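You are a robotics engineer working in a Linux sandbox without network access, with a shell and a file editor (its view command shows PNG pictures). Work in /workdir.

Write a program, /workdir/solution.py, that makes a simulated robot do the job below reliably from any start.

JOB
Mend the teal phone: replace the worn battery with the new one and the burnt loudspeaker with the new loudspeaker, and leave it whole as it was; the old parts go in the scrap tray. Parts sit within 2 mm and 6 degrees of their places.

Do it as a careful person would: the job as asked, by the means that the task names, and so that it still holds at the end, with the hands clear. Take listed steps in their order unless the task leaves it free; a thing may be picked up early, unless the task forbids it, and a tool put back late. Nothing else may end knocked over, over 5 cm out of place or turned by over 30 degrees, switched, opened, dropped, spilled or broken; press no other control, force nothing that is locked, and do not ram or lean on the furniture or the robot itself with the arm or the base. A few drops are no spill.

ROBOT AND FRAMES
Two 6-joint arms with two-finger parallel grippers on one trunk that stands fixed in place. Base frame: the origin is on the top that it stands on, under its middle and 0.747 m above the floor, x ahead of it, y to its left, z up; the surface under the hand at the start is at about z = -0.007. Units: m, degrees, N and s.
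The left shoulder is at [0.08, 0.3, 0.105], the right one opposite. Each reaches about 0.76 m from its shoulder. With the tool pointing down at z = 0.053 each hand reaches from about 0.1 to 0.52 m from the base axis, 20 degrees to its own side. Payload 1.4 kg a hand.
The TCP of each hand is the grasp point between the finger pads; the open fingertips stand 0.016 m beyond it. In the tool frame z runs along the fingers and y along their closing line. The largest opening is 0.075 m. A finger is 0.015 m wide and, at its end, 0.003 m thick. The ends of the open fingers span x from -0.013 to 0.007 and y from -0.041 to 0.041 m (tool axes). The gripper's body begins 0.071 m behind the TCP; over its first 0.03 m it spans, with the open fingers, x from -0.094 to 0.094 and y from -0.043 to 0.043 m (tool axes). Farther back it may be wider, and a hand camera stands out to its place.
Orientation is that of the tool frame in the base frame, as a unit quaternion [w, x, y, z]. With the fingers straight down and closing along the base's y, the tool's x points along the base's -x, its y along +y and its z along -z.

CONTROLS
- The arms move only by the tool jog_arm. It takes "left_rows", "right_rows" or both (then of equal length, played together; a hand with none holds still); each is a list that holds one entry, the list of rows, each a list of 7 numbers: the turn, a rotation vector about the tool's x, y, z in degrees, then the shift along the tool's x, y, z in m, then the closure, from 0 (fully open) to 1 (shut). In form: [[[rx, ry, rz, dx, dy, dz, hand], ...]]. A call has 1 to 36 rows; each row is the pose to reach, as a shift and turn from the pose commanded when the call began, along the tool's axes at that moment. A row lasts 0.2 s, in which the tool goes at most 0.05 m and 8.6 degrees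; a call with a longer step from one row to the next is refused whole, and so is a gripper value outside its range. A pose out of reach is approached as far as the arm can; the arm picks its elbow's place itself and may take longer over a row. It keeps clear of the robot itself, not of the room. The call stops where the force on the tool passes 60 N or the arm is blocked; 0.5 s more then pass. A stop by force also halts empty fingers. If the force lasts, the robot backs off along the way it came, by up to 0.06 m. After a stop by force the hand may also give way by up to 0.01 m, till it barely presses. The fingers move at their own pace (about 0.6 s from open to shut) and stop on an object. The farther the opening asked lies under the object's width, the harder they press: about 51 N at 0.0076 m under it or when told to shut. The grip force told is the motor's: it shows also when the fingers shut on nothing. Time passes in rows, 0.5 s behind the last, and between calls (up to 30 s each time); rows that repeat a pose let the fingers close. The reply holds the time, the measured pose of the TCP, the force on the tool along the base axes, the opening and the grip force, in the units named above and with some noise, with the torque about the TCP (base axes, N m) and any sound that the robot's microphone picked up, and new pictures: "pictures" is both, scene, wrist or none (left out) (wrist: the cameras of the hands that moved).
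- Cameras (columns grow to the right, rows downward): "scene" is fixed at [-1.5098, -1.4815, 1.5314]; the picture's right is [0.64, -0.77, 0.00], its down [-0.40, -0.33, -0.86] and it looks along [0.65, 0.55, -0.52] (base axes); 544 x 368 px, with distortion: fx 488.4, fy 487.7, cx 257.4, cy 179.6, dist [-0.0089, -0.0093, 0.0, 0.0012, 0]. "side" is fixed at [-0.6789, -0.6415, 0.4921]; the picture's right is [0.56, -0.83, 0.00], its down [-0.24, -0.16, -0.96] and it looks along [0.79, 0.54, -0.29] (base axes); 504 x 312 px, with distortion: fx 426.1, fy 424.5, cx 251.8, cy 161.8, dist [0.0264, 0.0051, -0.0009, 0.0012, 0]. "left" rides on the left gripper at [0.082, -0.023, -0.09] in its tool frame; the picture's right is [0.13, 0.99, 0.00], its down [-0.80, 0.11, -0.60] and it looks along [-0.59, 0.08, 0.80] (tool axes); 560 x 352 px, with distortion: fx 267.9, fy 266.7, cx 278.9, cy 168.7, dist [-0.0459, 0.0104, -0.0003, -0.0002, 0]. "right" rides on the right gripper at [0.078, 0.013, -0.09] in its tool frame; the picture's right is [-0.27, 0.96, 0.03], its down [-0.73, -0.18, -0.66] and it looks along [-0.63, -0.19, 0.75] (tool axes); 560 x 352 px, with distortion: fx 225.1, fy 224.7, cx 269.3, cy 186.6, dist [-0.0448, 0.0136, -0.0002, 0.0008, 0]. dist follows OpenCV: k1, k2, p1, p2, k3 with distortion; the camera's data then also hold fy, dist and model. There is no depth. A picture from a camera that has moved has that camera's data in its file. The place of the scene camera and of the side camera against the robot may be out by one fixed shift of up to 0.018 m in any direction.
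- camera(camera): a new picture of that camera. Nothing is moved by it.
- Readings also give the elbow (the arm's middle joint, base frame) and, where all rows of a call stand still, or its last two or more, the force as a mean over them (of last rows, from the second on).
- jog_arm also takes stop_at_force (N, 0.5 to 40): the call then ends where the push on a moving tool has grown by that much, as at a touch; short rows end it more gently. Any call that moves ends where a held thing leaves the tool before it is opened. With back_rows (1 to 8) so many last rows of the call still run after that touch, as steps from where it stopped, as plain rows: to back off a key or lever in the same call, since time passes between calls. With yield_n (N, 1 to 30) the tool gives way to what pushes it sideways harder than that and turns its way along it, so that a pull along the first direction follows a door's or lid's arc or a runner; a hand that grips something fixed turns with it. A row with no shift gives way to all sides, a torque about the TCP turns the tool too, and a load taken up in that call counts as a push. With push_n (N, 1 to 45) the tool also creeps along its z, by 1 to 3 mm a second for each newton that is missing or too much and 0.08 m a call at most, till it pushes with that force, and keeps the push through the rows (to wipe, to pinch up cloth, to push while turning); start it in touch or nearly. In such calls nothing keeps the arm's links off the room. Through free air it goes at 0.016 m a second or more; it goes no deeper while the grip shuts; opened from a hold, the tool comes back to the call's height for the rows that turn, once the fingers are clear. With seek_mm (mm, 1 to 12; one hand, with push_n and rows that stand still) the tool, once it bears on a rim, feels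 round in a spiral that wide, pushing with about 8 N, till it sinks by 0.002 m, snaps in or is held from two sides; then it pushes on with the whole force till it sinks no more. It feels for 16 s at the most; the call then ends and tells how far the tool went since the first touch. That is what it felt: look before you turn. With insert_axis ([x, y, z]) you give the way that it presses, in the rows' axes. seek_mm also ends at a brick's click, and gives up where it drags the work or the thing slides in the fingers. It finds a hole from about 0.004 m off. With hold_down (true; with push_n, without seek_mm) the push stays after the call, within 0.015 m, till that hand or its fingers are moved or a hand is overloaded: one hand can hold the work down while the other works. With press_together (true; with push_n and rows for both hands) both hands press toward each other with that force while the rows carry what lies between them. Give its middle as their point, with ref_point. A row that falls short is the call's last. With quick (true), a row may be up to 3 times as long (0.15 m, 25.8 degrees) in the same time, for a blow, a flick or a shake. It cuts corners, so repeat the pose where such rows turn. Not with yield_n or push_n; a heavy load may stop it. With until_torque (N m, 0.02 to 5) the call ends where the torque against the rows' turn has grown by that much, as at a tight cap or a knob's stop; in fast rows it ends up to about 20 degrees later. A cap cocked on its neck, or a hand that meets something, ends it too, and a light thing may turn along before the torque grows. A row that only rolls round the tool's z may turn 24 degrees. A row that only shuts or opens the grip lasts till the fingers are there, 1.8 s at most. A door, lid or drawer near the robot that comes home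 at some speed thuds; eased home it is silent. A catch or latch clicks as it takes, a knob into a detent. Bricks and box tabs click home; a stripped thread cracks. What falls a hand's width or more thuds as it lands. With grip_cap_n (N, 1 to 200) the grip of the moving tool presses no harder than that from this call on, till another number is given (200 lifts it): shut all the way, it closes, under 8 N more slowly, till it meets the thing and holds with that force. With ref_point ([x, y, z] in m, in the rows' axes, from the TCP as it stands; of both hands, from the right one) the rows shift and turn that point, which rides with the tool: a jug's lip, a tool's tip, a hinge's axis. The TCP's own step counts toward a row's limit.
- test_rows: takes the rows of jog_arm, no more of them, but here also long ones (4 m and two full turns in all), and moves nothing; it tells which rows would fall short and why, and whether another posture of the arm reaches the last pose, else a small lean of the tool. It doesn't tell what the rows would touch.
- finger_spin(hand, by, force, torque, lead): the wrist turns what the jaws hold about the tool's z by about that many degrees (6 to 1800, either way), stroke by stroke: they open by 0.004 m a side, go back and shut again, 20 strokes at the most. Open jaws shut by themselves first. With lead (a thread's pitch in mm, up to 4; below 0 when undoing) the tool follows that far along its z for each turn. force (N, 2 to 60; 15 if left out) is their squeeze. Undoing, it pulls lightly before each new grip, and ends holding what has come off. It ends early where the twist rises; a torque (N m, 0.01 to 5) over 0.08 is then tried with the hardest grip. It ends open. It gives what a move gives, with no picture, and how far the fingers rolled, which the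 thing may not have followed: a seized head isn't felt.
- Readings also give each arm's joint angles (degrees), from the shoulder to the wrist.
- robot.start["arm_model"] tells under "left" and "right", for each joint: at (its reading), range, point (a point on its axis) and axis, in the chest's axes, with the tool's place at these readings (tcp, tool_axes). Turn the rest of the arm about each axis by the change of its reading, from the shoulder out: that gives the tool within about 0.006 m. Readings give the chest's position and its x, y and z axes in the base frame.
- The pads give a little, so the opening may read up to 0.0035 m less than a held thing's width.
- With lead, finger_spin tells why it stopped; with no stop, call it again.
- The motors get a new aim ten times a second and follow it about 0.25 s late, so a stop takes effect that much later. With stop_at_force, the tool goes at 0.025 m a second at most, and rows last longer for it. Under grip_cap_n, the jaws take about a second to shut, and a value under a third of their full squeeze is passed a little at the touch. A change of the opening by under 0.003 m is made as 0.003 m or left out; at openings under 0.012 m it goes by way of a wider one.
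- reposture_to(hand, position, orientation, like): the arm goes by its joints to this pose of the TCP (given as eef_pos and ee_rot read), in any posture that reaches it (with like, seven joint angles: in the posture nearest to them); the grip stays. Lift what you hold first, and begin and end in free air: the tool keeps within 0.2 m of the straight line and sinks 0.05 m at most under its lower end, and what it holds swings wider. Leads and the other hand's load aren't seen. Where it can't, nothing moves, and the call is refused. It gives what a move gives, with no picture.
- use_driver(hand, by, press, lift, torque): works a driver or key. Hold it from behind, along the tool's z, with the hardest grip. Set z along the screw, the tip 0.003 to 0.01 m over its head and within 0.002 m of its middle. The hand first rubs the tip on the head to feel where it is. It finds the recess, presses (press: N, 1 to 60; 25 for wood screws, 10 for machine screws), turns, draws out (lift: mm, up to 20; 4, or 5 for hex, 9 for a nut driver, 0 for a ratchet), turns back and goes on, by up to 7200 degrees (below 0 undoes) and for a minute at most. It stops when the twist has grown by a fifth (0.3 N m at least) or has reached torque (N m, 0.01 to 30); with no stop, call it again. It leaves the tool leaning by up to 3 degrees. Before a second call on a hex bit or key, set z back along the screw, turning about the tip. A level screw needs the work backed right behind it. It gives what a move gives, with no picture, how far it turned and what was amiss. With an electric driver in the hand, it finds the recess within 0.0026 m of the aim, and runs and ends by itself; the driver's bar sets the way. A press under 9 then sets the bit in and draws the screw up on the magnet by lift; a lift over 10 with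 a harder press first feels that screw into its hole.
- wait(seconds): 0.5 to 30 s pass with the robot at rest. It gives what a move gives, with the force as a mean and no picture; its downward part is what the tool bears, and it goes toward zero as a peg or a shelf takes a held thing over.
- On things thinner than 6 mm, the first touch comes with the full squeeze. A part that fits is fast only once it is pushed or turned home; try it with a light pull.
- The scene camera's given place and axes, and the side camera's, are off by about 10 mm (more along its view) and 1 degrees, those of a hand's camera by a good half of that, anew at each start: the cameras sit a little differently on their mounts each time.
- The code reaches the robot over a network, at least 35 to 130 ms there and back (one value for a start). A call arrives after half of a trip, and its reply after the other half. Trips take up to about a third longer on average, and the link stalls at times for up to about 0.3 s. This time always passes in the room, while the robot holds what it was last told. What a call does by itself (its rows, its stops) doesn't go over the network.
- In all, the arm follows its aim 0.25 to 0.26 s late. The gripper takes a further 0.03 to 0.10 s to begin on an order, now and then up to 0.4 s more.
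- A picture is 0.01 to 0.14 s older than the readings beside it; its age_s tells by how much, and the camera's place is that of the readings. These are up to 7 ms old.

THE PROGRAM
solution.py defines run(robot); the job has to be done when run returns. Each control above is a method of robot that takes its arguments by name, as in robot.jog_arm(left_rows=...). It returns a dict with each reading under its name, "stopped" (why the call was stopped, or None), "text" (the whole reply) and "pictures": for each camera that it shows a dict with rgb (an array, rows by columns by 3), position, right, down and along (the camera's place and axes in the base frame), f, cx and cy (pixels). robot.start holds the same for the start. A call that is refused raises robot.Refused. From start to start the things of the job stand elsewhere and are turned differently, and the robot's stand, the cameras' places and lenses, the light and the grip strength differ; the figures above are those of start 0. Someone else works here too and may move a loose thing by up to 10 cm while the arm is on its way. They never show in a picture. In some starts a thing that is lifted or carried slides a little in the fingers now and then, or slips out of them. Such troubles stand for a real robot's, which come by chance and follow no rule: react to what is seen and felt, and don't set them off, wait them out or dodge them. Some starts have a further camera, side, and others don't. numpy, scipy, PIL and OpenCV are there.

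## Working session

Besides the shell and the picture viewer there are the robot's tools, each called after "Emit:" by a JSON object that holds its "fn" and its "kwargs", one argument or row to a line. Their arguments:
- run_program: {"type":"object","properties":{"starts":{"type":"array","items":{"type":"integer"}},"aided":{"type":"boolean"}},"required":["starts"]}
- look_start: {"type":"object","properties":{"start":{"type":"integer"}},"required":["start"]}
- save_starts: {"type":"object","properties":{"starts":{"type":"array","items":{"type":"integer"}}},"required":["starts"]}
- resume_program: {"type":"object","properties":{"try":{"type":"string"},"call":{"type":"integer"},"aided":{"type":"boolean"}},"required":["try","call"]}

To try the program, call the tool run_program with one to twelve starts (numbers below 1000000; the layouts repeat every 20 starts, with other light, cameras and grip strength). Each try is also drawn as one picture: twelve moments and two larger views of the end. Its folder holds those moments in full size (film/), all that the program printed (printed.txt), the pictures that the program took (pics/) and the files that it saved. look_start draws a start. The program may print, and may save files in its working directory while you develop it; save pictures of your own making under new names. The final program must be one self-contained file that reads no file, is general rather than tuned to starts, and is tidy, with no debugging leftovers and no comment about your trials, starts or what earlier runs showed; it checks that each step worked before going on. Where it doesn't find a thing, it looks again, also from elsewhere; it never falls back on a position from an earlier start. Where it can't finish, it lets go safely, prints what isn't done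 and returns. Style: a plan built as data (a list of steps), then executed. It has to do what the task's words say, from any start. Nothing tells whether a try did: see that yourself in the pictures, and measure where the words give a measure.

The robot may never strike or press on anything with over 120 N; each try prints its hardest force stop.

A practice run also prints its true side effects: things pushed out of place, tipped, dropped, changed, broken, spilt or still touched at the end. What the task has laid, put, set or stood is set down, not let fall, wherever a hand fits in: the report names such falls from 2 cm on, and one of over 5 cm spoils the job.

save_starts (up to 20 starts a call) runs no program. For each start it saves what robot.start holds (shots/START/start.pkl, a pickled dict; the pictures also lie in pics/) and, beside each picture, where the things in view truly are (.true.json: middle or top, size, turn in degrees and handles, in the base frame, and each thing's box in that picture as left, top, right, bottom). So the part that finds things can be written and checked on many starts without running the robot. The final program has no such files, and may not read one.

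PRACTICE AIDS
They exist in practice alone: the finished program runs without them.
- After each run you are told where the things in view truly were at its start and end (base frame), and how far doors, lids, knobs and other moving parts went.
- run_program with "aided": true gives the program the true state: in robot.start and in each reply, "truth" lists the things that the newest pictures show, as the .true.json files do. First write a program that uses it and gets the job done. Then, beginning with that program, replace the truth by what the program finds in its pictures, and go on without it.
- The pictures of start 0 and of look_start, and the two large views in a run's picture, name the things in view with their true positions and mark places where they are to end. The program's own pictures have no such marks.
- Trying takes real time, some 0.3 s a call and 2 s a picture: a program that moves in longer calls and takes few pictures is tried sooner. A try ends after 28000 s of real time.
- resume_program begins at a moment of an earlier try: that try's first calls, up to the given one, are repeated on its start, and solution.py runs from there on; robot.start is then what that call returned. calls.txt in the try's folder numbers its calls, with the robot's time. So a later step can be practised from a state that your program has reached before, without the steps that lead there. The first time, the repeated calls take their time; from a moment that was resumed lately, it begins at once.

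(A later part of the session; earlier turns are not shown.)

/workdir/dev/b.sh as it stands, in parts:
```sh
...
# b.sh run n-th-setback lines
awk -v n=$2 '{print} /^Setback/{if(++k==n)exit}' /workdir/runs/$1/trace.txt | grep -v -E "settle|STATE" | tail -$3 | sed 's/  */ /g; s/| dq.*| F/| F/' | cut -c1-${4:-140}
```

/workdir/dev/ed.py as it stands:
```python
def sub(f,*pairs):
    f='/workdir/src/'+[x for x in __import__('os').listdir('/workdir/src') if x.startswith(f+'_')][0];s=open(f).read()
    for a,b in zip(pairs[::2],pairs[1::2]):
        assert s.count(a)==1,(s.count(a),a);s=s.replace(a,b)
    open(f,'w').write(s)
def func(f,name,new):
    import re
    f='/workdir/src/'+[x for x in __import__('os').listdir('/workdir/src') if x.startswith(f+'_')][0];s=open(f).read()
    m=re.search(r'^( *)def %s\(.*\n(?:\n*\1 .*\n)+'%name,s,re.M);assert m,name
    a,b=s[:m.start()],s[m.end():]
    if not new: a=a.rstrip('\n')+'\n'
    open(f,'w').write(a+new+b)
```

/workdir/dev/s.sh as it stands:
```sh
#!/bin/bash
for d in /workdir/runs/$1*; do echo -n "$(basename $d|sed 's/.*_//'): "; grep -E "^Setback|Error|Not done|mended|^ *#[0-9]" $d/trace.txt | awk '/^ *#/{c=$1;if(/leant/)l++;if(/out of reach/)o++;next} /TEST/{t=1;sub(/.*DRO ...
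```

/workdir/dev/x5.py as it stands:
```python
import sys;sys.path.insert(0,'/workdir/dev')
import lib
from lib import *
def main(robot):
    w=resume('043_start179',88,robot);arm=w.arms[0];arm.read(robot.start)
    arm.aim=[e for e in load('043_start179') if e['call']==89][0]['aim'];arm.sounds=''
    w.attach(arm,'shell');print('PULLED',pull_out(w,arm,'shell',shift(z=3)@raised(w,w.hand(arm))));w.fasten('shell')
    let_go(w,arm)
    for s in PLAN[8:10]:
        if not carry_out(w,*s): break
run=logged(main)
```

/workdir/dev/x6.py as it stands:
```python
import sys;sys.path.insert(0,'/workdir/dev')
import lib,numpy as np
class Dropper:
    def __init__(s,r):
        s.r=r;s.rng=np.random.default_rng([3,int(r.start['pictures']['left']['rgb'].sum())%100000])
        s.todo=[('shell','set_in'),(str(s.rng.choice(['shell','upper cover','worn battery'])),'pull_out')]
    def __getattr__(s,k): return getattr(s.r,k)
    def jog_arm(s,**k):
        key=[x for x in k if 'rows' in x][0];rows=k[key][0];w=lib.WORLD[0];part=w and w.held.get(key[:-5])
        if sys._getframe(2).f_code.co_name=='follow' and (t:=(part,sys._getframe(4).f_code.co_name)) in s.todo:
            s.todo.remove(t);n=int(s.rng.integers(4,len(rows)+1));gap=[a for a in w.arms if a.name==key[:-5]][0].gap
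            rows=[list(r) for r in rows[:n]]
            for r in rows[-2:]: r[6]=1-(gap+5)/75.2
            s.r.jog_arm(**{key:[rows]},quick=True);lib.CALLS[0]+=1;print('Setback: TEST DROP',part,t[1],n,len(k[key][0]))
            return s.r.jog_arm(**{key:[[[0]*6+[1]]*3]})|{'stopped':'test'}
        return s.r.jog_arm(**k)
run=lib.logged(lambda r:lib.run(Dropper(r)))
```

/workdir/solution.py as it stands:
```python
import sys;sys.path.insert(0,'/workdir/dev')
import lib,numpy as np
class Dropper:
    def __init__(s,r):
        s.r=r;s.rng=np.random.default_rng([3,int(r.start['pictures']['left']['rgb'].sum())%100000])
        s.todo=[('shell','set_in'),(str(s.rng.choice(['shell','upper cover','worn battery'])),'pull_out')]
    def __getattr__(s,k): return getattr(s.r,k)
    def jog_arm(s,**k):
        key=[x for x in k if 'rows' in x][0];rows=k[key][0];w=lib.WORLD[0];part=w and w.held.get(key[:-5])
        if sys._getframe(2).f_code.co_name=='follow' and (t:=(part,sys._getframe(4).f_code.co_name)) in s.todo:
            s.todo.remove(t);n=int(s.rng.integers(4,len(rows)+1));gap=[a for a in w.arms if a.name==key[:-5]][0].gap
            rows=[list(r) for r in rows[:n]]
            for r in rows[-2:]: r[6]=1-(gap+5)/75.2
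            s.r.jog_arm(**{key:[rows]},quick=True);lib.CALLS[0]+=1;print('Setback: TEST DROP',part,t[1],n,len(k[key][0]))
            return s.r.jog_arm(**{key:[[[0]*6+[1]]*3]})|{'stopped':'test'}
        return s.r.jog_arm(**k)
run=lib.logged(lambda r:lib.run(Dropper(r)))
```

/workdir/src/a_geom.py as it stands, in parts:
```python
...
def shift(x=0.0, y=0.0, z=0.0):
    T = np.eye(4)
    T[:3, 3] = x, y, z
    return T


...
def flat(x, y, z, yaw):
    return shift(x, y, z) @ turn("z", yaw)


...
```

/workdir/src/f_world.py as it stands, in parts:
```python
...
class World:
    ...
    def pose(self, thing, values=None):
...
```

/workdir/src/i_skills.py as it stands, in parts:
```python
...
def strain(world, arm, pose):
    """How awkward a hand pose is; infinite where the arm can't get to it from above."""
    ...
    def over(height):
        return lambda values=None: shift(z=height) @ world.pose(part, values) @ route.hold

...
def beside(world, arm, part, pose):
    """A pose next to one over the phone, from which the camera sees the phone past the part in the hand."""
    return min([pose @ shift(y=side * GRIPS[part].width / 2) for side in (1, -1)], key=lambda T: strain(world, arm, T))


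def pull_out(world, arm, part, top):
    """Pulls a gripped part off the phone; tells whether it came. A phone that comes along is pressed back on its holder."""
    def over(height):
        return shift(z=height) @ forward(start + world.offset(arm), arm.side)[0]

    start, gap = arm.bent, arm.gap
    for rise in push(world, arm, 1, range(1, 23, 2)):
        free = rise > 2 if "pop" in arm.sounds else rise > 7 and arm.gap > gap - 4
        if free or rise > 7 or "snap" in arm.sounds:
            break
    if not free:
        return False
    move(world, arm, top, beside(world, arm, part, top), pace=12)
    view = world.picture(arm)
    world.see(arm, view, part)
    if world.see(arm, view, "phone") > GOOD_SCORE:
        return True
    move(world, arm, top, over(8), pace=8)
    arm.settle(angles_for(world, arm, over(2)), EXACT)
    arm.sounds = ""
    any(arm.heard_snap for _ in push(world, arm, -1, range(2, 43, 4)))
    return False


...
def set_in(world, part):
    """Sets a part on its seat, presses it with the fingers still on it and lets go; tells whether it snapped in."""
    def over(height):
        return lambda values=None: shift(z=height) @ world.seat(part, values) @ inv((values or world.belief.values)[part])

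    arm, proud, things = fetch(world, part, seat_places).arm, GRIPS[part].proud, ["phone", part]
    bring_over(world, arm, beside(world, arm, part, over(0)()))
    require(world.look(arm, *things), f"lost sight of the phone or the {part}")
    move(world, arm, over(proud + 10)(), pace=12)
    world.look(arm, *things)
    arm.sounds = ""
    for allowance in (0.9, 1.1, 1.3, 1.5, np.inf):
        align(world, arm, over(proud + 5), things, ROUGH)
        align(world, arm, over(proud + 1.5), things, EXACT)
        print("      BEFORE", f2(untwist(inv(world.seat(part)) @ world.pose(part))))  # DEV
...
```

```bash
cd /workdir/dev; python3 - <<'E'
from ed import *
func('i','beside','''def askew(world, arm, part, pose):
    """A pose over the phone; with the shell in the hand it is turned, so that the camera sees the phone past it."""
    turned = [flat(*pose[:3, 3], yaw) @ shift(*-pose[:3, 3]) @ pose for yaw in (40, -40)]
    return min(turned, key=lambda T: strain(world, arm, T)) if part == "shell" else pose
''')
sub('i','top, beside(world, arm, part, top)','top, askew(world, arm, part, top)','beside(world, arm, part, over(0)())','askew(world, arm, part, over(0)())')
E
grep -n -A3 "^def flat" ../src/a_geom.py; cp x5.py ../solution.py
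```

```text
62:def flat(x, y, z, yaw):
63-    return shift(x, y, z) @ turn("z", yaw)
64-
65-
```

Emit:
{"fn": "resume_program", "kwargs": {
  "try": "043_start179",
  "call": 89
}}

```text
start 179: the program ran to its end; ended at 283 s after 77 calls; force stops 0; side effects: none; picture: runs/054_start179/film.png
truly, at the start (base frame, m): phone frame middle [0.35, 0.015, 0.026], turned -81.0 degrees; battery middle [0.182, 0.124, 0.007], turned -88.0 degrees; loudspeaker middle [0.199, 0.067, 0.007], turned 96.0 degrees; back shell middle [0.35, 0.015, 0.03], turned -81.0 degrees; scrap top [0.422, -0.255, -0.003], turned -83.0 degrees; scrap tray middle [0.422, -0.255, 0.005], turned -83.0 degrees; leaflet middle [0.577, 0.12, 0.122], turned -79.0 degrees; shell carton middle [0.512, 0.532, 0.084], turned -101.0 degrees; shell carton middle [0.516, 0.536, 0.047], turned -96.0 degrees; shell carton middle [0.52, 0.54, 0.011], turned -103.0 degrees; parts rest middle [0.189, 0.104, -0.001], turned -79.0 degrees; air duster can middle [0.745, -0.479, 0.078], turned -116.0 degrees
truly, at the end (base frame, m): phone frame middle [0.35, 0.014, 0.027], turned -42.0 degrees; battery middle [0.182, 0.124, 0.007], turned -88.0 degrees; loudspeaker middle [0.199, 0.067, 0.007], turned 96.0 degrees; back shell middle [0.35, 0.014, 0.031], turned -42.0 degrees; scrap top [0.422, -0.255, -0.003], turned -83.0 degrees; parts rest middle [0.189, 0.104, -0.001], turned -79.0 degrees; leaflet middle [0.577, 0.12, 0.122], turned -79.0 degrees; scrap tray middle [0.422, -0.255, 0.005], turned -83.0 degrees; shell carton middle [0.512, 0.532, 0.084], turned -101.0 degrees; shell carton middle [0.516, 0.536, 0.047], turned -96.0 degrees; shell carton middle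 [0.52, 0.54, 0.011], turned -103.0 degrees
```

```bash
cd /workdir; grep -A6 -E "Setback|heard|PULLED" runs/054_start179/trace.txt | grep -v -E "settle|PUSH" | sed 's/  */ /g; s/| dq.*| F/| F/' | cut -c1-120 | head -40; cp dev/x6.py solution.py
```

```text
 #93 play l n9 t159 p 354.5 14.7 46.9 | F 0.5 -0.7 -2.8 | gap 61.2 {'heard': 'pop'}
 #94 play l n10 t162 p 350.2 19.5 49.6 | F 1.3 -0.5 -0.3 | gap 61.2 
 #95 picture left
 fit shell 0.01 0.05 0.31 0.55 -0.15 -0.08 0.08 score 0.77 share 0.82
 fit phone 0.04 -0.47 -0.45 -0.05 0.09 -0.07 -0.08 score 0.49 share 0.23
 fit phone -0.77 -0.78 -1.03 0.81 -0.81 -0.24 0.05 score 0.47 share 0.24
PULLED True
 #96 play l n3 t164 p 350.3 19.8 49.4 | F -0.6 -0.7 -1.6 | gap 61.2 
 #97 play l n3 t165 p 350.2 19.7 49.4 | F -0.5 -0.1 -0.9 | gap 66.1 
 #98 play l n5 t167 p 351.8 19.4 51.5 | F 0.5 -0.3 0.2 | gap 66.1 
STEP set_aside ['shell'] call 98 cpu 1
 #99 play l n10 t169 p 353.9 17.6 55.2 | F -2.3 2.1 -0.3 | gap 74.9 
 #100 picture left
--
Setback: the phone isn't where it was
STEP set_aside ['shell'] call 100 cpu 2
 #101 play l n3 t171 p 354.8 17.9 55.1 | F 0.5 -0.4 0.1 | gap 74.9 
 #102 play l n5 t173 p 354.2 17.4 55.1 | F 0.0 0.1 -0.7 | gap 74.9 
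 #103 play r n3 t174 p 180.9 -413.3 97.1 | F 0.1 -0.8 0.2 | gap 74.9 
 #104 play r n5 t175 p 181.0 -413.4 97.1 | F 0.3 0.0 -0.1 | gap 74.9 
 #105 play l n10 t178 p 327.6 41.8 93.4 | F 2.4 -1.1 -0.1 | gap 74.9 
--
Setback: the phone isn't where it was
STEP set_aside ['shell'] call 111 cpu 3
 #112 play l n3 t191 p 176.0 422.8 137.6 | F -0.8 0.6 0.5 | gap 74.9 
 #113 play l n5 t193 p 175.9 422.9 137.5 | F -0.1 0.7 -0.5 | gap 74.9 
 #114 play r n3 t194 p 350.6 7.4 55.0 | F 0.2 0.3 -0.2 | gap 74.9 
 #115 play r n5 t195 p 350.6 7.4 55.0 | F -0.9 0.2 0.3 | gap 74.9 
 #116 play r n21 t200 p 174.2 -412.2 134.9 | F -0.7 0.8 -0.3 | gap 74.9 
--
Setback: the phone isn't where it was
STEP set_aside ['shell'] call 122 cpu 4
 #123 play l n3 t211 p 352.2 18.2 55.5 | F 0.3 0.3 -0.5 | gap 74.9 
 #124 play l n5 t213 p 352.2 18.2 55.5 | F 0.7 -1.3 -0.7 | gap 74.9 
 #125 play r n3 t214 p 173.6 -412.4 135.1 | F 0.9 -1.1 0.0 | gap 74.9 
 #126 play r n5 t216 p 173.5 -412.7 134.9 | F 0.3 -0.1 0.0 | gap 74.9 
 #127 play l n9 t218 p 329.5 43.0 93.5 | F 0.8 -0.6 0.3 | gap 74.9 
--
Setback: the phone isn't where it was
STEP set_aside ['shell'] call 133 cpu 5
```

Emit:
{"fn": "run_program", "kwargs": {
  "starts": [192,193,194,195,196,197]
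}}

```text
start 192: the program ran to its end; ended at 832 s after 532 calls; force stops 0; side effects: none; picture: runs/055_start192/film.png
truly, at the start (base frame, m): phone frame middle [0.334, 0.112, 0.027], turned -75.0 degrees; battery middle [0.274, 0.35, 0.009], turned -88.0 degrees; loudspeaker middle [0.279, 0.293, 0.009], turned 105.0 degrees; back shell middle [0.334, 0.112, 0.03], turned -75.0 degrees; scrap top [0.444, -0.164, -0.001], turned -90.0 degrees; leaflet middle [0.547, 0.186, 0.125], turned -69.0 degrees; scrap tray middle [0.444, -0.164, 0.008], turned -90.0 degrees; parts rest middle [0.278, 0.328, 0.001], turned -83.0 degrees; air duster can middle [0.766, -0.266, 0.087], turned -128.0 degrees; shell carton middle [0.481, 0.656, 0.078], turned -61.0 degrees
truly, at the end (base frame, m): phone frame middle [0.334, 0.112, 0.027], turned -75.0 degrees; battery middle [0.328, 0.111, 0.03], turned -75.0 degrees; loudspeaker middle [0.288, 0.088, 0.03], turned -75.0 degrees; back shell middle [0.334, 0.112, 0.03], turned -75.0 degrees; worn battery middle [0.447, -0.188, 0.001], turned -61.0 degrees; burnt loudspeaker middle [0.452, -0.122, 0.001], turned 120.0 degrees; scrap top [0.444, -0.164, -0.001], turned -90.0 degrees; parts rest middle [0.278, 0.328, 0.001], turned -83.0 degrees; scrap tray middle [0.444, -0.164, 0.008], turned -90.0 degrees; shell carton middle [0.481, 0.656, 0.078], turned -61.0 degrees; shell carton middle [0.481, 0.662, 0.045], turned -56.0 degrees; shell carton middle [0.481, 0.668, 0.012], turned -63.0 degrees; leaflet middle [0.547, 0.186, 0.125], turned -69.0 degrees

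start 193: the program ran to its end; ended at 1257 s after 702 calls; force stops 0; side effects: none; picture: runs/055_start193/film.png
truly, at the start (base frame, m): phone frame middle [0.343, -0.093, 0.028], turned -94.0 degrees; battery middle [0.333, 0.131, 0.011], turned -74.0 degrees; loudspeaker middle [0.338, 0.073, 0.011], turned 106.0 degrees; back shell middle [0.343, -0.093, 0.031], turned -94.0 degrees; scrap top [0.324, -0.414, 0.0], turned -95.0 degrees; scrap tray middle [0.324, -0.414, 0.009], turned -95.0 degrees; parts rest middle [0.337, 0.108, 0.002], turned -79.0 degrees; shell carton middle [0.631, 0.373, 0.083], turned -75.0 degrees; shell carton middle [0.633, 0.379, 0.048], turned -70.0 degrees; shell carton middle [0.634, 0.385, 0.014], turned -77.0 degrees; leaflet middle [0.547, -0.023, 0.126], turned -95.0 degrees; air duster can middle [0.586, -0.589, 0.082], turned -44.0 degrees
truly, at the end (base frame, m): phone frame middle [0.343, -0.093, 0.028], turned -94.0 degrees; battery middle [0.337, -0.093, 0.031], turned -94.0 degrees; loudspeaker middle [0.292, -0.101, 0.031], turned -94.0 degrees; large board cover middle [0.384, -0.097, 0.031], turned -94.0 degrees; narrow bottom cover middle [0.293, -0.09, 0.031], turned -95.0 degrees; back shell middle [0.34, -0.134, 0.018], turned -95.0 degrees; worn battery middle [0.328, -0.387, 0.002], turned -90.0 degrees; burnt loudspeaker middle [0.32, -0.45, 0.002], turned 151.0 degrees; scrap top [0.324, -0.414, 0.0], turned -95.0 degrees; scrap tray middle [0.324, -0.414, 0.009], turned -95.0 degrees; parts rest middle [0.337, 0.108, 0.002], turned -79.0 degrees; shell carton middle [0.631, 0.373, 0.083], turned -75.0 degrees; shell carton middle [0.633, 0.379, 0.048], turned -70.0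 degrees

start 194: the program ran to its end; ended at 1486 s after 828 calls; force stops 0; side effects: none; picture: runs/055_start194/film.png
truly, at the start (base frame, m): phone frame middle [0.291, 0.038, 0.023], turned -93.0 degrees; battery middle [0.303, 0.268, 0.006], turned 121.0 degrees; loudspeaker middle [0.341, 0.215, 0.006], turned 132.0 degrees; back shell middle [0.291, 0.038, 0.027], turned -93.0 degrees; scrap top [0.298, -0.278, -0.005], turned -86.0 degrees; parts rest middle [0.321, 0.248, -0.002], turned -55.0 degrees; scrap tray middle [0.298, -0.278, 0.003], turned -86.0 degrees; leaflet middle [0.53, 0.15, 0.122], turned -87.0 degrees; shell carton middle [0.561, 0.498, 0.074], turned -107.0 degrees; shell carton middle [0.565, 0.502, 0.041], turned -102.0 degrees; shell carton middle [0.569, 0.506, 0.008], turned -109.0 degrees; air duster can middle [0.608, -0.508, 0.083], turned -100.0 degrees
truly, at the end (base frame, m): phone frame middle [0.291, 0.038, 0.023], turned -93.0 degrees; battery middle [0.285, 0.038, 0.026], turned -92.0 degrees; large board cover middle [0.333, 0.036, 0.027], turned -92.0 degrees; back shell middle [0.284, -0.009, 0.014], turned -95.0 degrees; worn battery middle [0.295, -0.252, -0.003], turned -60.0 degrees; burnt loudspeaker middle [0.299, -0.315, -0.003], turned -150.0 degrees; scrap top [0.298, -0.278, -0.005], turned -86.0 degrees; scrap tray middle [0.298, -0.278, 0.003], turned -86.0 degrees; parts rest middle [0.321, 0.248, -0.002], turned -55.0 degrees; shell carton middle [0.561, 0.498, 0.074], turned -107.0 degrees; shell carton middle [0.565, 0.502, 0.041], turned -102.0 degrees; shell carton middle [0.569, 0.506, 0.008], turned -109.0 degrees; air duster can middle [0.608, -0.508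, 0.083], turned -100.0 degrees

start 195: the program ran to its end; ended at 954 s after 420 calls; force stops 0; side effects: none; picture: runs/055_start195/film.png
truly, at the start (base frame, m): phone frame middle [0.352, 0.058, 0.032], turned -84.0 degrees; battery middle [0.263, 0.319, 0.013], turned -91.0 degrees; loudspeaker middle [0.25, 0.256, 0.013], turned 108.0 degrees; back shell middle [0.352, 0.058, 0.035], turned -84.0 degrees; scrap top [0.409, -0.266, 0.002], turned -94.0 degrees; scrap tray middle [0.409, -0.266, 0.011], turned -94.0 degrees; parts rest middle [0.256, 0.292, 0.004], turned -96.0 degrees; leaflet middle [0.571, 0.107, 0.124], turned -79.0 degrees; shell carton middle [0.545, 0.541, 0.087], turned -140.0 degrees; shell carton middle [0.551, 0.542, 0.051], turned -135.0 degrees; shell carton middle [0.556, 0.543, 0.016], turned -142.0 degrees; air duster can middle [0.741, -0.444, 0.084], turned -32.0 degrees
truly, at the end (base frame, m): phone frame middle [0.352, 0.058, 0.032], turned -84.0 degrees; battery middle [0.263, 0.319, 0.013], turned -91.0 degrees; loudspeaker middle [0.25, 0.256, 0.013], turned 108.0 degrees; large board cover middle [0.395, 0.063, 0.035], turned -84.0 degrees; narrow bottom cover middle [0.299, 0.052, 0.035], turned -84.0 degrees; back shell middle [0.361, 0.013, 0.022], turned -81.0 degrees; worn battery middle [0.345, 0.058, 0.035], turned -84.0 degrees; scrap top [0.409, -0.266, 0.002], turned -94.0 degrees; parts rest middle [0.256, 0.292, 0.004], turned -96.0 degrees; scrap tray middle [0.409, -0.266, 0.011], turned -94.0 degrees; shell carton middle [0.545, 0.541, 0.087], turned -140.0 degrees; shell carton middle [0.551, 0.542, 0.051], turned -135.0 degrees; shell carton middle [0.556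, 0.543, 0.016], turned -142.0 degrees

start 196: the program ran to its end; ended at 873 s after 537 calls; force stops 0; side effects: none; picture: runs/055_start196/film.png
truly, at the start (base frame, m): phone frame middle [0.304, 0.064, 0.022], turned -79.0 degrees; battery middle [0.247, 0.299, 0.004], turned 91.0 degrees; loudspeaker middle [0.242, 0.229, 0.004], turned -107.0 degrees; back shell middle [0.304, 0.064, 0.025], turned -79.0 degrees; scrap top [0.399, -0.211, -0.006], turned -98.0 degrees; scrap tray middle [0.399, -0.211, 0.002], turned -98.0 degrees; leaflet middle [0.529, 0.19, 0.126], turned -83.0 degrees; parts rest middle [0.244, 0.266, -0.004], turned -92.0 degrees; shell carton middle [0.484, 0.562, 0.073], turned -106.0 degrees; shell carton middle [0.488, 0.566, 0.04], turned -101.0 degrees; air duster can middle [0.701, -0.33, 0.086], turned -50.0 degrees; shell carton middle [0.492, 0.57, 0.007], turned -108.0 degrees
truly, at the end (base frame, m): phone frame middle [0.304, 0.064, 0.022], turned -79.0 degrees; battery middle [0.297, 0.062, 0.025], turned -79.0 degrees; loudspeaker middle [0.257, 0.042, 0.025], turned -79.0 degrees; back shell middle [0.304, 0.064, 0.025], turned -79.0 degrees; worn battery middle [0.4, -0.236, -0.004], turned -122.0 degrees; burnt loudspeaker middle [0.409, -0.173, -0.004], turned 149.0 degrees; scrap top [0.398, -0.214, -0.006], turned -98.0 degrees; parts rest middle [0.244, 0.267, -0.004], turned -92.0 degrees; scrap tray middle [0.398, -0.214, 0.002], turned -98.0 degrees; shell carton middle [0.484, 0.562, 0.073], turned -106.0 degrees; shell carton middle [0.488, 0.566, 0.04], turned -101.0 degrees; shell carton middle [0.492, 0.57, 0.007], turned -108.0 degrees; leaflet middle [0.529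, 0.19, 0.126], turned -83.0 degrees

start 197: the program ran to its end; ended at 1497 s after 810 calls; force stops 0; side effects: none; picture: runs/055_start197/film.png
truly, at the start (base frame, m): phone frame middle [0.355, 0.031, 0.031], turned -76.0 degrees; battery middle [0.196, 0.123, 0.012], turned 102.0 degrees; loudspeaker middle [0.2, 0.056, 0.012], turned 86.0 degrees; back shell middle [0.355, 0.031, 0.034], turned -76.0 degrees; scrap top [0.468, -0.242, 0.0], turned -61.0 degrees; scrap tray middle [0.468, -0.242, 0.008], turned -61.0 degrees; leaflet middle [0.592, 0.158, 0.131], turned -80.0 degrees; shell carton middle [0.477, 0.536, 0.078], turned -38.0 degrees; shell carton middle [0.475, 0.541, 0.046], turned -33.0 degrees; shell carton middle [0.473, 0.546, 0.013], turned -40.0 degrees; parts rest middle [0.198, 0.092, 0.003], turned -82.0 degrees; air duster can middle [0.729, -0.355, 0.093], turned -83.0 degrees
truly, at the end (base frame, m): phone frame middle [0.355, 0.031, 0.031], turned -76.0 degrees; battery middle [0.349, 0.029, 0.034], turned -76.0 degrees; large board cover middle [0.398, 0.042, 0.034], turned -76.0 degrees; narrow bottom cover middle [0.303, 0.018, 0.034], turned -76.0 degrees; back shell middle [0.346, 0.076, 0.02], turned -77.0 degrees; worn battery middle [0.459, -0.22, 0.002], turned -120.0 degrees; burnt loudspeaker middle [0.493, -0.274, 0.002], turned 119.0 degrees; scrap top [0.468, -0.242, 0.0], turned -61.0 degrees; shell carton middle [0.477, 0.536, 0.078], turned -38.0 degrees; shell carton middle [0.475, 0.541, 0.046], turned -33.0 degrees; shell carton middle [0.473, 0.546, 0.013], turned -40.0 degrees; parts rest middle [0.198, 0.092, 0.003], turned -82.0 degrees; scrap tray middle [0.468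, -0.242, 0.008], turned -61.0 degrees
```

```bash
cd /workdir/dev; ./s.sh 055 | cut -c1-700
```

```text
start192: #80 DROP shell pull_out; #439 DROP shell set_in; #459 something blocks the left hand; #532 The phone is mended.; 
start193: #87 DROP shell pull_out; #448 DROP shell set_in; #473 shell isn't where it was; #519 shell is nowhere to be seen; ++++#702 Not done: install shell; 
start194: #209 DROP worn battery pull_out; #533 DROP shell set_in; #564 shell isn't where it was; #619 shell is nowhere to be seen; #666 shell isn't where it was; +#767 shell is nowhere to be seen; +#828 Not done: install shell; 
start195: #85 DROP shell pull_out; #141 shell is nowhere to be seen; +++++#420 Not done: set aside shell; 
start196: #188 DROP worn battery pull_out; #477 DROP shell set_in; #537 The phone is mended.; 
start197: #121 DROP upper cover pull_out; #399 upper cover isn't where it was; #513 DROP shell set_in; #565 shell is nowhere to be seen; +++++#810 Not done: install shell; 
```

```bash
cd /workdir; cat src/i_skills.py; cat dev/x5.py; cat dev/build.py
```

```text
# ---------------------------------------------------------------------------------------- handling

# The hand's turn against the part, the width between the fingers, how deep they go, the room beside each of them,
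# and how high over its seat the part comes to rest before it is pressed home.
Grip = namedtuple("Grip", "yaw width depth room proud")
GRIPS = {"shell": Grip(0, 61.65, 5, 6, 1.6),
         "upper cover": Grip(0, 56, 3.2, 5, 1.5), "lower cover": Grip(0, 56, 3.2, 5, 1.5),
         "worn battery": Grip(0, 49.65, 2.4, 3.5, 1.3), "new battery": Grip(0, 49.65, 2.4, 5, 1.3),
         "burnt speaker": Grip(90, 13.3, 2.3, 2.2, 1.2), "new speaker": Grip(90, 13.3, 2, 2.2, 1.2)}
PAD_GIVE = 0.85
GRIPPER_CORE = [(17, 20, 45), (17, -20, 45), (-50, 0, 120)]
GRIPPER_FRONT = [(94, y, 87) for y in (-45, 45)]
Route = namedtuple("Route", "arm hold goal")


def holds(part):
    """Poses of a hand on a part, in the part's axes; a leaning hand reaches farther out or nearer in."""
    grip = GRIPS[part]
    for pitch, yaw in product(sorted(range(-30, 31, 6), key=abs), (grip.yaw, grip.yaw + 180)):
        corner = 7 * abs(np.sin(np.radians(pitch)))
        yield flat(0, 0, corner - grip.depth, yaw) @ shift(1 + pitch / 9) @ turn("y", -pitch)


def elbow_room(arm, pose):
    """Roughly how far a hand at a pose keeps off its shoulder and the trunk."""
    core = apply(pose, GRIPPER_CORE)
    return min(np.hypot(norm(core[:, :2] - xy, axis=1), np.maximum(core[:, 2] - top, 0)).min() - width
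               for xy, top, width in ((arm.shoulder, 78, 118), ((0, 0), 60, 100)))


def is_clear(world, arm, pose):
    """Where a pose is near the robot's body, asks the robot whether the arm gets there and up from there."""
    return all(elbow_room(arm, T) > 40 or arm.clears_robot(angles_for(world, arm, T)) for T in (pose, raised(world, pose)))


def strain(world, arm, pose):
    """How awkward a hand pose is; infinite where the arm can't get to it from above."""
    room = elbow_room(arm, pose)
    if room < -25 or reach(arm, pose[:, 3]) > 580:
        return np.inf
    angles = [angles_for(world, arm, T) for T in (pose, raised(world, pose))]
    if not all(map(within_limits, angles)):
        return np.inf
    front, (_, _, elbow, wrist, _, roll) = apply(pose, GRIPPER_FRONT), angles[1]
    jut = max(world.bench.at(world.past_edge, front) - 0.4 * (front[:, 2] - world.table)) + 8
    posture = ((elbow - 100) / 50) ** 2 + (wrist / 84) ** 12 + (roll / 95) ** 4
    return posture + 3 * np.exp(-room / 16) + np.clip(jut / 6, 0, 12)


def best_route(world, part, start, goals):
    """The easiest way to take a part from start to one of the goals (pose and cost) in one hold, or None."""
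    options = [(arm, hold) for arm in world.arms for hold in holds(part)]
    if start is None:
        options = [(arm, inv(world.belief.values[part])) for arm in world.arms if world.held.get(arm.name) == part]
    best, least = None, np.inf
    for arm, hold in options:
        doubt = sum(0.5 + np.allclose(hold, route.hold) for route in world.failed_routes if route.arm is arm)
        taking = 0 if start is None else strain(world, arm, start @ hold) + lean(hold) / 8 + doubt
        for goal, cost in goals:
            if taking + cost < least and (cost := cost + taking + strain(world, arm, goal @ hold)) < least:
                if start is not None and not (best and best.hold is hold or is_clear(world, arm, start @ hold)):
                    break
                best, least = Route(arm, hold, goal), cost
    return best


def clearance(world, part):
    """For each cell of the map, how far it is from anything but bare mat and the part."""
    room = depth_in(cv2.medianBlur(np.uint8(world.bench.share(MAT) > 0.5), 5))
    for other in (world.loose - {part}) | {"phone"}:
        x, y = abs(apply(inv(world.pose(other)), world.bench.points)[..., :2].T)
        length, width = SLABS["holder"][0][2:4] if other == "phone" else SLABS[other][MAIN[other]][2:4]
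        room = np.minimum(room, np.hypot(np.maximum(x - length / 2, 0), np.maximum(y - width / 2, 0)).T)
    return room


def free_places(world, part):
    """Poses on bare mat for a part, each with a cost, the best first."""
    points, room = world.bench.points[::6, ::6], clearance(world, part)[::6, ::6]
    spare, places = room - max(radius(part), 38), []
    for (x, y, _), left in zip(points[spare > 5], spare[spare > 5]):
        if x > 160 and is_open(world, (x + 50, y)):
            cramped = max(0, 40 - left) / 12 + max(0, 190 - reach(nearer_arm(world, (x, y)), (x, y))) / 20
            cost = cramped + norm((x, y) - world.pose("phone")[:2, 3]) / 400 + max(0, 1 - abs(y) / 150)
            places += [(flat(x, y, world.table + HEIGHT[part], yaw), cost) for yaw in range(0, 360, 45)]
    return sorted(places, key=lambda place: place[1])


def tray_places(world, part):
    """Poses in the scrap tray, at the end that has the more room."""
    def room(xyz):
        return min([norm(world.pose(other)[:3, 3] - xyz) for other in world.loose - {part}] + [60])

    ends = apply(world.tray, [(way * (45 - radius(part) / 2), 0, HEIGHT[part]) for way in (1, -1)])
    return [(flat(*xyz, yaw), (60 - room(xyz)) / 5) for xyz in ends for yaw in range(0, 360, 30)]


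def seat_places(world, part):
    return [(world.seat(part), 0)]


def take(world, part, route):
    """Grips a part, pulls it out of the phone if it sits there, and lifts it."""
    def over(height):
        return lambda values=None: shift(z=height) @ world.pose(part, values) @ route.hold

    def gripping():
        """Where the hand grips; the height of a small loose part is felt better than it is seen."""
        pose = over(0)()
        if small and not seated:
            pose[2, 3] = forward(touching + world.offset(arm), arm.side)[0][2, 3] - grip.depth
        return pose

    arm, grip, seated = route.arm, GRIPS[part], part in world.seated
    guide, small = ["phone" if seated else part], grip.width < 30
    arm.opening = min(grip.width * world.size + 2 * grip.room + 10, FULL_OPENING)
    world.failed_routes.append(route)
    bring_over(world, arm, over(0)())
    require(world.look(arm, *guide), f"the {guide[0]} isn't where it was")
    if not (seated if small else arm.has_touched):
        arm.opening = max(grip.width - 25, 3)
        move(world, arm, over(grip.depth + 10)(), pace=12)
        world.look(arm, *guide)
        touching = feel(world, arm, over(grip.depth), guide)
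        if not small:
            world.belief.loosen(arm.name + " mount", [0.1, 0.3, 1, 0, 0, 0])
            arm.has_touched = True
        note_contact(world, arm, over(grip.depth), 0.1)
        move(world, arm, over(grip.depth + 6)(), pace=6)
    arm.opening = min(grip.width * world.size + 2 * grip.room, FULL_OPENING)
    move(world, arm, over(grip.depth + 9)(), pace=12)
    require(world.look(arm, *guide), f"the {guide[0]} isn't where it was")
    align(world, arm, over(grip.depth + 2.5), guide, ROUGH)
    align(world, arm, gripping, guide, ROUGH * [1, 1, 0.3, 1, 1, 1])
    arm.sounds = ""
    arm.open(0)
    expected = grip.width * world.size - PAD_GIVE
    print("      GAP", part, arm.gap, expected, world.size)  # DEV
    require(abs(arm.gap - expected) < 1.5 + 0.03 * expected, f"the fingers missed the {part}")
    if not small:
        world.belief.update(lambda values: grip.width * (1 + values["scale"] / 100) - PAD_GIVE, [0.25], arm.gap)
    world.look(arm, *guide)
    too_deep = pose_error(gripping(), world.hand(arm))[2]
    print("      GRIPPED", f2(pose_error(over(0)(), world.hand(arm))), world.size)  # DEV
    require(abs(too_deep) < 0.4 + 0.25 * grip.depth, f"the fingers sit badly on the {part}")
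    world.attach(arm, part)
    top = shift(z=3) @ raised(world, world.hand(arm))
    if not seated:
        move(world, arm, top, pace=12)
        world.look(arm, part)
    elif not pull_out(world, arm, part, top):
        world.fasten(part)
        arm.sounds = ""
        raise Setback(f"the {part} didn't come off")
    world.failed_routes.clear()


def askew(world, arm, part, pose):
    """A pose over the phone; with the shell in the hand it is turned, so that the camera sees the phone past it."""
    turned = [flat(*pose[:3, 3], yaw) @ shift(*-pose[:3, 3]) @ pose for yaw in (40, -40)]
    return min(turned, key=lambda T: strain(world, arm, T)) if part == "shell" else pose


def pull_out(world, arm, part, top):
    """Pulls a gripped part off the phone; tells whether it came. A phone that comes along is pressed back on its holder."""
    def over(height):
        return shift(z=height) @ forward(start + world.offset(arm), arm.side)[0]

    start, gap = arm.bent, arm.gap
    for rise in push(world, arm, 1, range(1, 23, 2)):
        free = rise > 2 if "pop" in arm.sounds else rise > 7 and arm.gap > gap - 4
        if free or rise > 7 or "snap" in arm.sounds:
            break
    if not free:
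        return False
    move(world, arm, top, askew(world, arm, part, top), pace=12)
    view = world.picture(arm)
    world.see(arm, view, part)
    if world.see(arm, view, "phone") > GOOD_SCORE:
        return True
    move(world, arm, top, over(8), pace=8)
    arm.settle(angles_for(world, arm, over(2)), EXACT)
    arm.sounds = ""
    any(arm.heard_snap for _ in push(world, arm, -1, range(2, 43, 4)))
    return False


def let_go(world, arm):
    """Opens the fingers a little and lifts the hand clear."""
    part = world.held.get(arm.name)
    arm.relax()
    if part:
        world.detach(part)
    if arm.opening == 0:
        arm.open(arm.gap + 2 * (GRIPS[part].room if part else 2.5))
    move(world, arm, raised(world, world.hand(arm)), pace=8)


def fetch(world, part, places):
    """Takes a part in a hold that reaches one of its places; where none does, it changes hold on the bench."""
    for _ in range(5):
        start = None if part in world.held.values() else world.pose(part)
        goals = places(world, part)
        route = best_route(world, part, start, goals)
        if route and start is None:
            return route
        if route:
            take(world, part, route)
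            continue
        route = stopover(world, part, start, goals)
        if start is not None:
            take(world, part, route)
        lay_on_bench(world, part, route)
    raise Setback(f"no hold takes the {part} to its place")


def stopover(world, part, start, goals):
    """A route to a free place from which a part can go on to its goals, or else to the place nearest to them."""
    def onward(pose):
        return min([strain(world, arm, pose @ hold) + cost for arm, hold, cost in last_holds] + [np.inf])

    last_holds = [(arm, hold, lean(hold) / 8 + min(strain(world, arm, goal @ hold) for goal, _ in goals[:24]))
                  for arm in world.arms for hold in holds(part)]
    last_holds = sorted(last_holds, key=lambda option: option[2])[:2]
    places = [(pose, cost + min(onward(pose), 20 + abs(pose_error(goals[0][0], pose)).sum() / 30))
              for pose, cost in free_places(world, part)[:900]]
    route = best_route(world, part, start, sorted(places, key=lambda place: place[1]))
    require(route, f"the {part} is out of reach")
    return route


def set_down(world, part, route):
    arm = route.arm
    resting = route.goal @ inv(world.belief.values[part])
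    move(world, arm, shift(z=9) @ resting, pace=12)
    move(world, arm, shift(z=-6) @ resting, pace=3)
    print("      LAID", f2(pose_error(route.goal, world.pose(part))))  # DEV
    let_go(world, arm)
    return world.look(arm, part)


def lay_on_bench(world, part, route):
    arm = route.arm
    bring_over(world, arm, route.goal @ inv(world.belief.values[part]))
    kinds = world.bench.kinds(view := world.picture(arm), world.camera(arm), world.in_hand(arm))
    below = kinds[norm(world.bench.points[..., :2] - route.goal[:2, 3], axis=2) < max(radius(part), 38)].sum(0)
    print("      BELOW", below)  # DEV
    if below[MAT] + 2 < 0.96 * below.sum():
        world.bench.add(view, world.camera(arm), world.in_hand(arm))
        raise Setback(f"something lies where the {part} was to go")
    world.see(arm, view, part)
    require(set_down(world, part, route), f"the {part} doesn't lie where it was set down")


def put_down(world, part):
    """Frees the hand of a part, whether it can be seen or not."""
    route = best_route(world, part, None, free_places(world, part))
    require(route, f"there is no room for the {part}")
    bring_over(world, route.arm, route.goal @ route.hold)
    set_down(world, part, route)


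def set_aside(world, part):
    if part not in world.loose or world.bench.at(clearance(world, part), world.pose(part)[:3, 3]) < radius(part):
        lay_on_bench(world, part, fetch(world, part, free_places))


def in_tray(world, part):
    return part in world.loose and all(abs(apply(inv(world.tray), world.pose(part)[:3, 3])) < (72, 52, 20))


def scrap(world, part):
    if not in_tray(world, part):
        route = fetch(world, part, tray_places)
        bring_over(world, route.arm, shift(z=70) @ route.goal @ route.hold)
        if not tray_is_there(world, route.arm):
            find_tray(world)
            route = fetch(world, part, tray_places)
            bring_over(world, route.arm, route.goal @ route.hold)
        set_down(world, part, route)
    require(in_tray(world, part), f"the {part} isn't in the scrap tray")


def misfit(world, part):
    """How far the ends of a part are from where they belong, seen from above."""
    x, y, _, _, _, yaw = untwist(inv(world.seat(part)) @ world.pose(part))
    return np.hypot(x, y) + abs(np.radians(yaw)) * radius(part)


def set_in(world, part):
    """Sets a part on its seat, presses it with the fingers still on it and lets go; tells whether it snapped in."""
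    def over(height):
        return lambda values=None: shift(z=height) @ world.seat(part, values) @ inv((values or world.belief.values)[part])

    arm, proud, things = fetch(world, part, seat_places).arm, GRIPS[part].proud, ["phone", part]
    bring_over(world, arm, askew(world, arm, part, over(0)()))
    require(world.look(arm, *things), f"lost sight of the phone or the {part}")
    move(world, arm, over(proud + 10)(), pace=12)
    world.look(arm, *things)
    arm.sounds = ""
    for allowance in (0.9, 1.1, 1.3, 1.5, np.inf):
        align(world, arm, over(proud + 5), things, ROUGH)
        align(world, arm, over(proud + 1.5), things, EXACT)
        print("      BEFORE", f2(untwist(inv(world.seat(part)) @ world.pose(part))))  # DEV
        list(push(world, arm, -1, (1, 4)))
        if arm.heard_snap:
            break
        require(world.look(arm, *things), f"lost sight of the phone or the {part}")
        print("      TOUCH", f2(untwist(inv(world.seat(part)) @ world.pose(part))))  # DEV
        note_contact(world, arm, over(proud), 0.3)
        print("      RESTS", f2(untwist(inv(world.seat(part)) @ world.pose(part))), misfit(world, part))  # DEV
        if misfit(world, part) < allowance:
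            any(arm.heard_snap for _ in push(world, arm, -1, range(8, 49, 4)))
            break
    let_go(world, arm)
    world.look(arm, *things)
    print("      LEFT", part, arm.sounds, f2(untwist(inv(world.seat(part)) @ world.pose(part))))  # DEV
    return arm.heard_snap


def press_home(world, part):
    """Presses with the fingertips on a part that lies on its seat; tells whether it snapped in."""
    def over(height):
        return lambda: shift(z=height + grip.depth) @ world.pose(part) @ hold

    route = best_route(world, part, world.seat(part), seat_places(world, part))
    require(route, "the phone is out of reach")
    arm, hold, grip = route.arm, route.hold, GRIPS[part]
    arm.opening, arm.sounds = max(grip.width - 25, 3), ""
    bring_over(world, arm, over(0)())
    align(world, arm, over(4), ["phone"], ROUGH)
    any(arm.heard_snap for _ in push(world, arm, -1, range(4, 53, 4)))
    let_go(world, arm)
    world.look(arm, "phone", part)
    print("      PRESSED", part, arm.sounds, f2(untwist(inv(world.seat(part)) @ world.pose(part))))  # DEV
    return arm.heard_snap


def install(world, part):
    snapped = set_in(world, part) or any(misfit(world, part) < 2 and press_home(world, part) for _ in range(2))
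    require(snapped, f"the {part} doesn't snap in")
    world.fasten(part)
import sys;sys.path.insert(0,'/workdir/dev')
import lib
from lib import *
def main(robot):
    w=resume('043_start179',88,robot);arm=w.arms[0];arm.read(robot.start)
    arm.aim=[e for e in load('043_start179') if e['call']==89][0]['aim'];arm.sounds=''
    w.attach(arm,'shell');print('PULLED',pull_out(w,arm,'shell',shift(z=3)@raised(w,w.hand(arm))));w.fasten('shell')
    let_go(w,arm)
    for s in PLAN[8:10]:
        if not carry_out(w,*s): break
run=logged(main)
import sys,glob
if sys.argv[1]=='final':
    s=''.join(open(f).read().rstrip('\n').lstrip('\n')+'\n\n\n' for f in sorted(glob.glob('/workdir/src/[a-z]_*.py')))
    s=''.join(l for l in s.splitlines(True) if '# DEV' not in l).rstrip('\n')+'\n'
else:
    s="import sys;sys.path.insert(0,'/workdir/dev')\nimport lib\nrun=lib.logged(lib.run)\n"
    if len(sys.argv)>2: s+="lib.RESUME[0]=(%r,%d)\n"%(sys.argv[2],int(sys.argv[3]))
open('/workdir/solution.py','w').write(s)
```

```bash
cd /workdir; cat src/j_plan.py; ls runs | tail -30; cat dev/s.sh; cat dev/x6.py
```

```text
# -------------------------------------------------------------------------------------------- plan

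PLAN = [
    (survey,),
    (find_phone,),
    (mark_open_ground,),
    (calibrate,),
    (mark_far_edge,),
    (find_tray,),
    (find, "new battery"),
    (find, "new speaker"),
    (set_aside, "shell"),
    (set_aside, "upper cover"),
    (set_aside, "lower cover"),
    (scrap, "worn battery"),
    (scrap, "burnt speaker"),
    (install, "new battery"),
    (install, "new speaker"),
    (install, "upper cover"),
    (install, "lower cover"),
    (install, "shell"),
    (check_phone,),
]
ATTEMPTS = 7


def recover(world, part=None):
    """After a setback: lifts the hands and finds out where the phone and the step's part are."""
    for arm in world.arms:
        held, arm.aim_is_sure = world.held.get(arm.name), False
        if not held:
            let_go(world, arm)
            continue
        arm.relax()
        move(world, arm, raised(world, world.hand(arm)), pace=8)
        if not world.look(arm, held):
            put_down(world, held)
    if part:
        if part in world.seated and any("pop" in arm.sounds for arm in world.arms):
            world.detach(part)
        if part in world.loose:
            find(world, part)
        with suppress(Setback):
            check_phone(world)


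def carry_out(world, step, *arguments):
    for arm in world.arms:
        arm.sounds = ""
    for attempt in range(ATTEMPTS):
        try:
            mark(world, step, arguments)  # DEV
            if attempt:
                recover(world, *arguments)
            step(world, *arguments)
            state(world)  # DEV
            return True
        except (Setback, world.robot.Refused, np.linalg.LinAlgError, cv2.error) as trouble:
            print("Setback:", trouble)
    return False


def withdraw(world):
    """Lays down what is still held and takes the hands clear."""
    for part in list(world.held.values()):
        put_down(world, part)
    for arm in world.arms:
        let_go(world, arm)
        park(world, arm)


def run(robot):
    world, to_do = World(robot), list(PLAN)
    world, to_do = resumed(world, to_do)  # DEV
    while to_do and carry_out(world, *to_do[0]):
        to_do.pop(0)
    carry_out(world, withdraw)
    for step, *arguments in to_do:
        print("Not done:", step.__name__.replace("_", " "), *arguments)
    if not to_do:
        print("The phone is mended.")
047_start179
048_start171
049_start171
050_start179
051_start179
052_start179
052_start180
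052_start181
052_start182
052_start183
052_start184
052_start185
052_start186
052_start187
052_start188
052_start189
052_start191
053_start192
053_start193
053_start194
053_start195
053_start196
053_start197
054_start179
055_start192
055_start193
055_start194
055_start195
055_start196
055_start197
#!/bin/bash
for d in /workdir/runs/$1*; do echo -n "$(basename $d|sed 's/.*_//'): "; grep -E "^Setback|Error|Not done|mended|^ *#[0-9]" $d/trace.txt | awk '/^ *#/{c=$1;if(/leant/)l++;if(/out of reach/)o++;next} /TEST/{t=1;sub(/.*DROP/,"DROP");sub(/ [0-9].*/,"");printf "%s %s; ",c,$0;next} /slipped/&&t{t=0;next} /Not done/{if(n++)next} {sub(/Setback: (the )?/,"");if($0==p){printf "+";next};p=$0;printf "%s %s; ",c,$0} END{if(l)printf " LEANT %d",l;if(o)printf " REACH %d",o;print ""}'; done
import sys;sys.path.insert(0,'/workdir/dev')
import lib,numpy as np
class Dropper:
    def __init__(s,r):
        s.r=r;s.rng=np.random.default_rng([3,int(r.start['pictures']['left']['rgb'].sum())%100000])
        s.todo=[('shell','set_in'),(str(s.rng.choice(['shell','upper cover','worn battery'])),'pull_out')]
    def __getattr__(s,k): return getattr(s.r,k)
    def jog_arm(s,**k):
        key=[x for x in k if 'rows' in x][0];rows=k[key][0];w=lib.WORLD[0];part=w and w.held.get(key[:-5])
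        if sys._getframe(2).f_code.co_name=='follow' and (t:=(part,sys._getframe(4).f_code.co_name)) in s.todo:
            s.todo.remove(t);n=int(s.rng.integers(4,len(rows)+1));gap=[a for a in w.arms if a.name==key[:-5]][0].gap
            rows=[list(r) for r in rows[:n]]
            for r in rows[-2:]: r[6]=1-(gap+5)/75.2
            s.r.jog_arm(**{key:[rows]},quick=True);lib.CALLS[0]+=1;print('Setback: TEST DROP',part,t[1],n,len(k[key][0]))
            return s.r.jog_arm(**{key:[[[0]*6+[1]]*3]})|{'stopped':'test'}
        return s.r.jog_arm(**k)
run=lib.logged(lambda r:lib.run(Dropper(r)))
```

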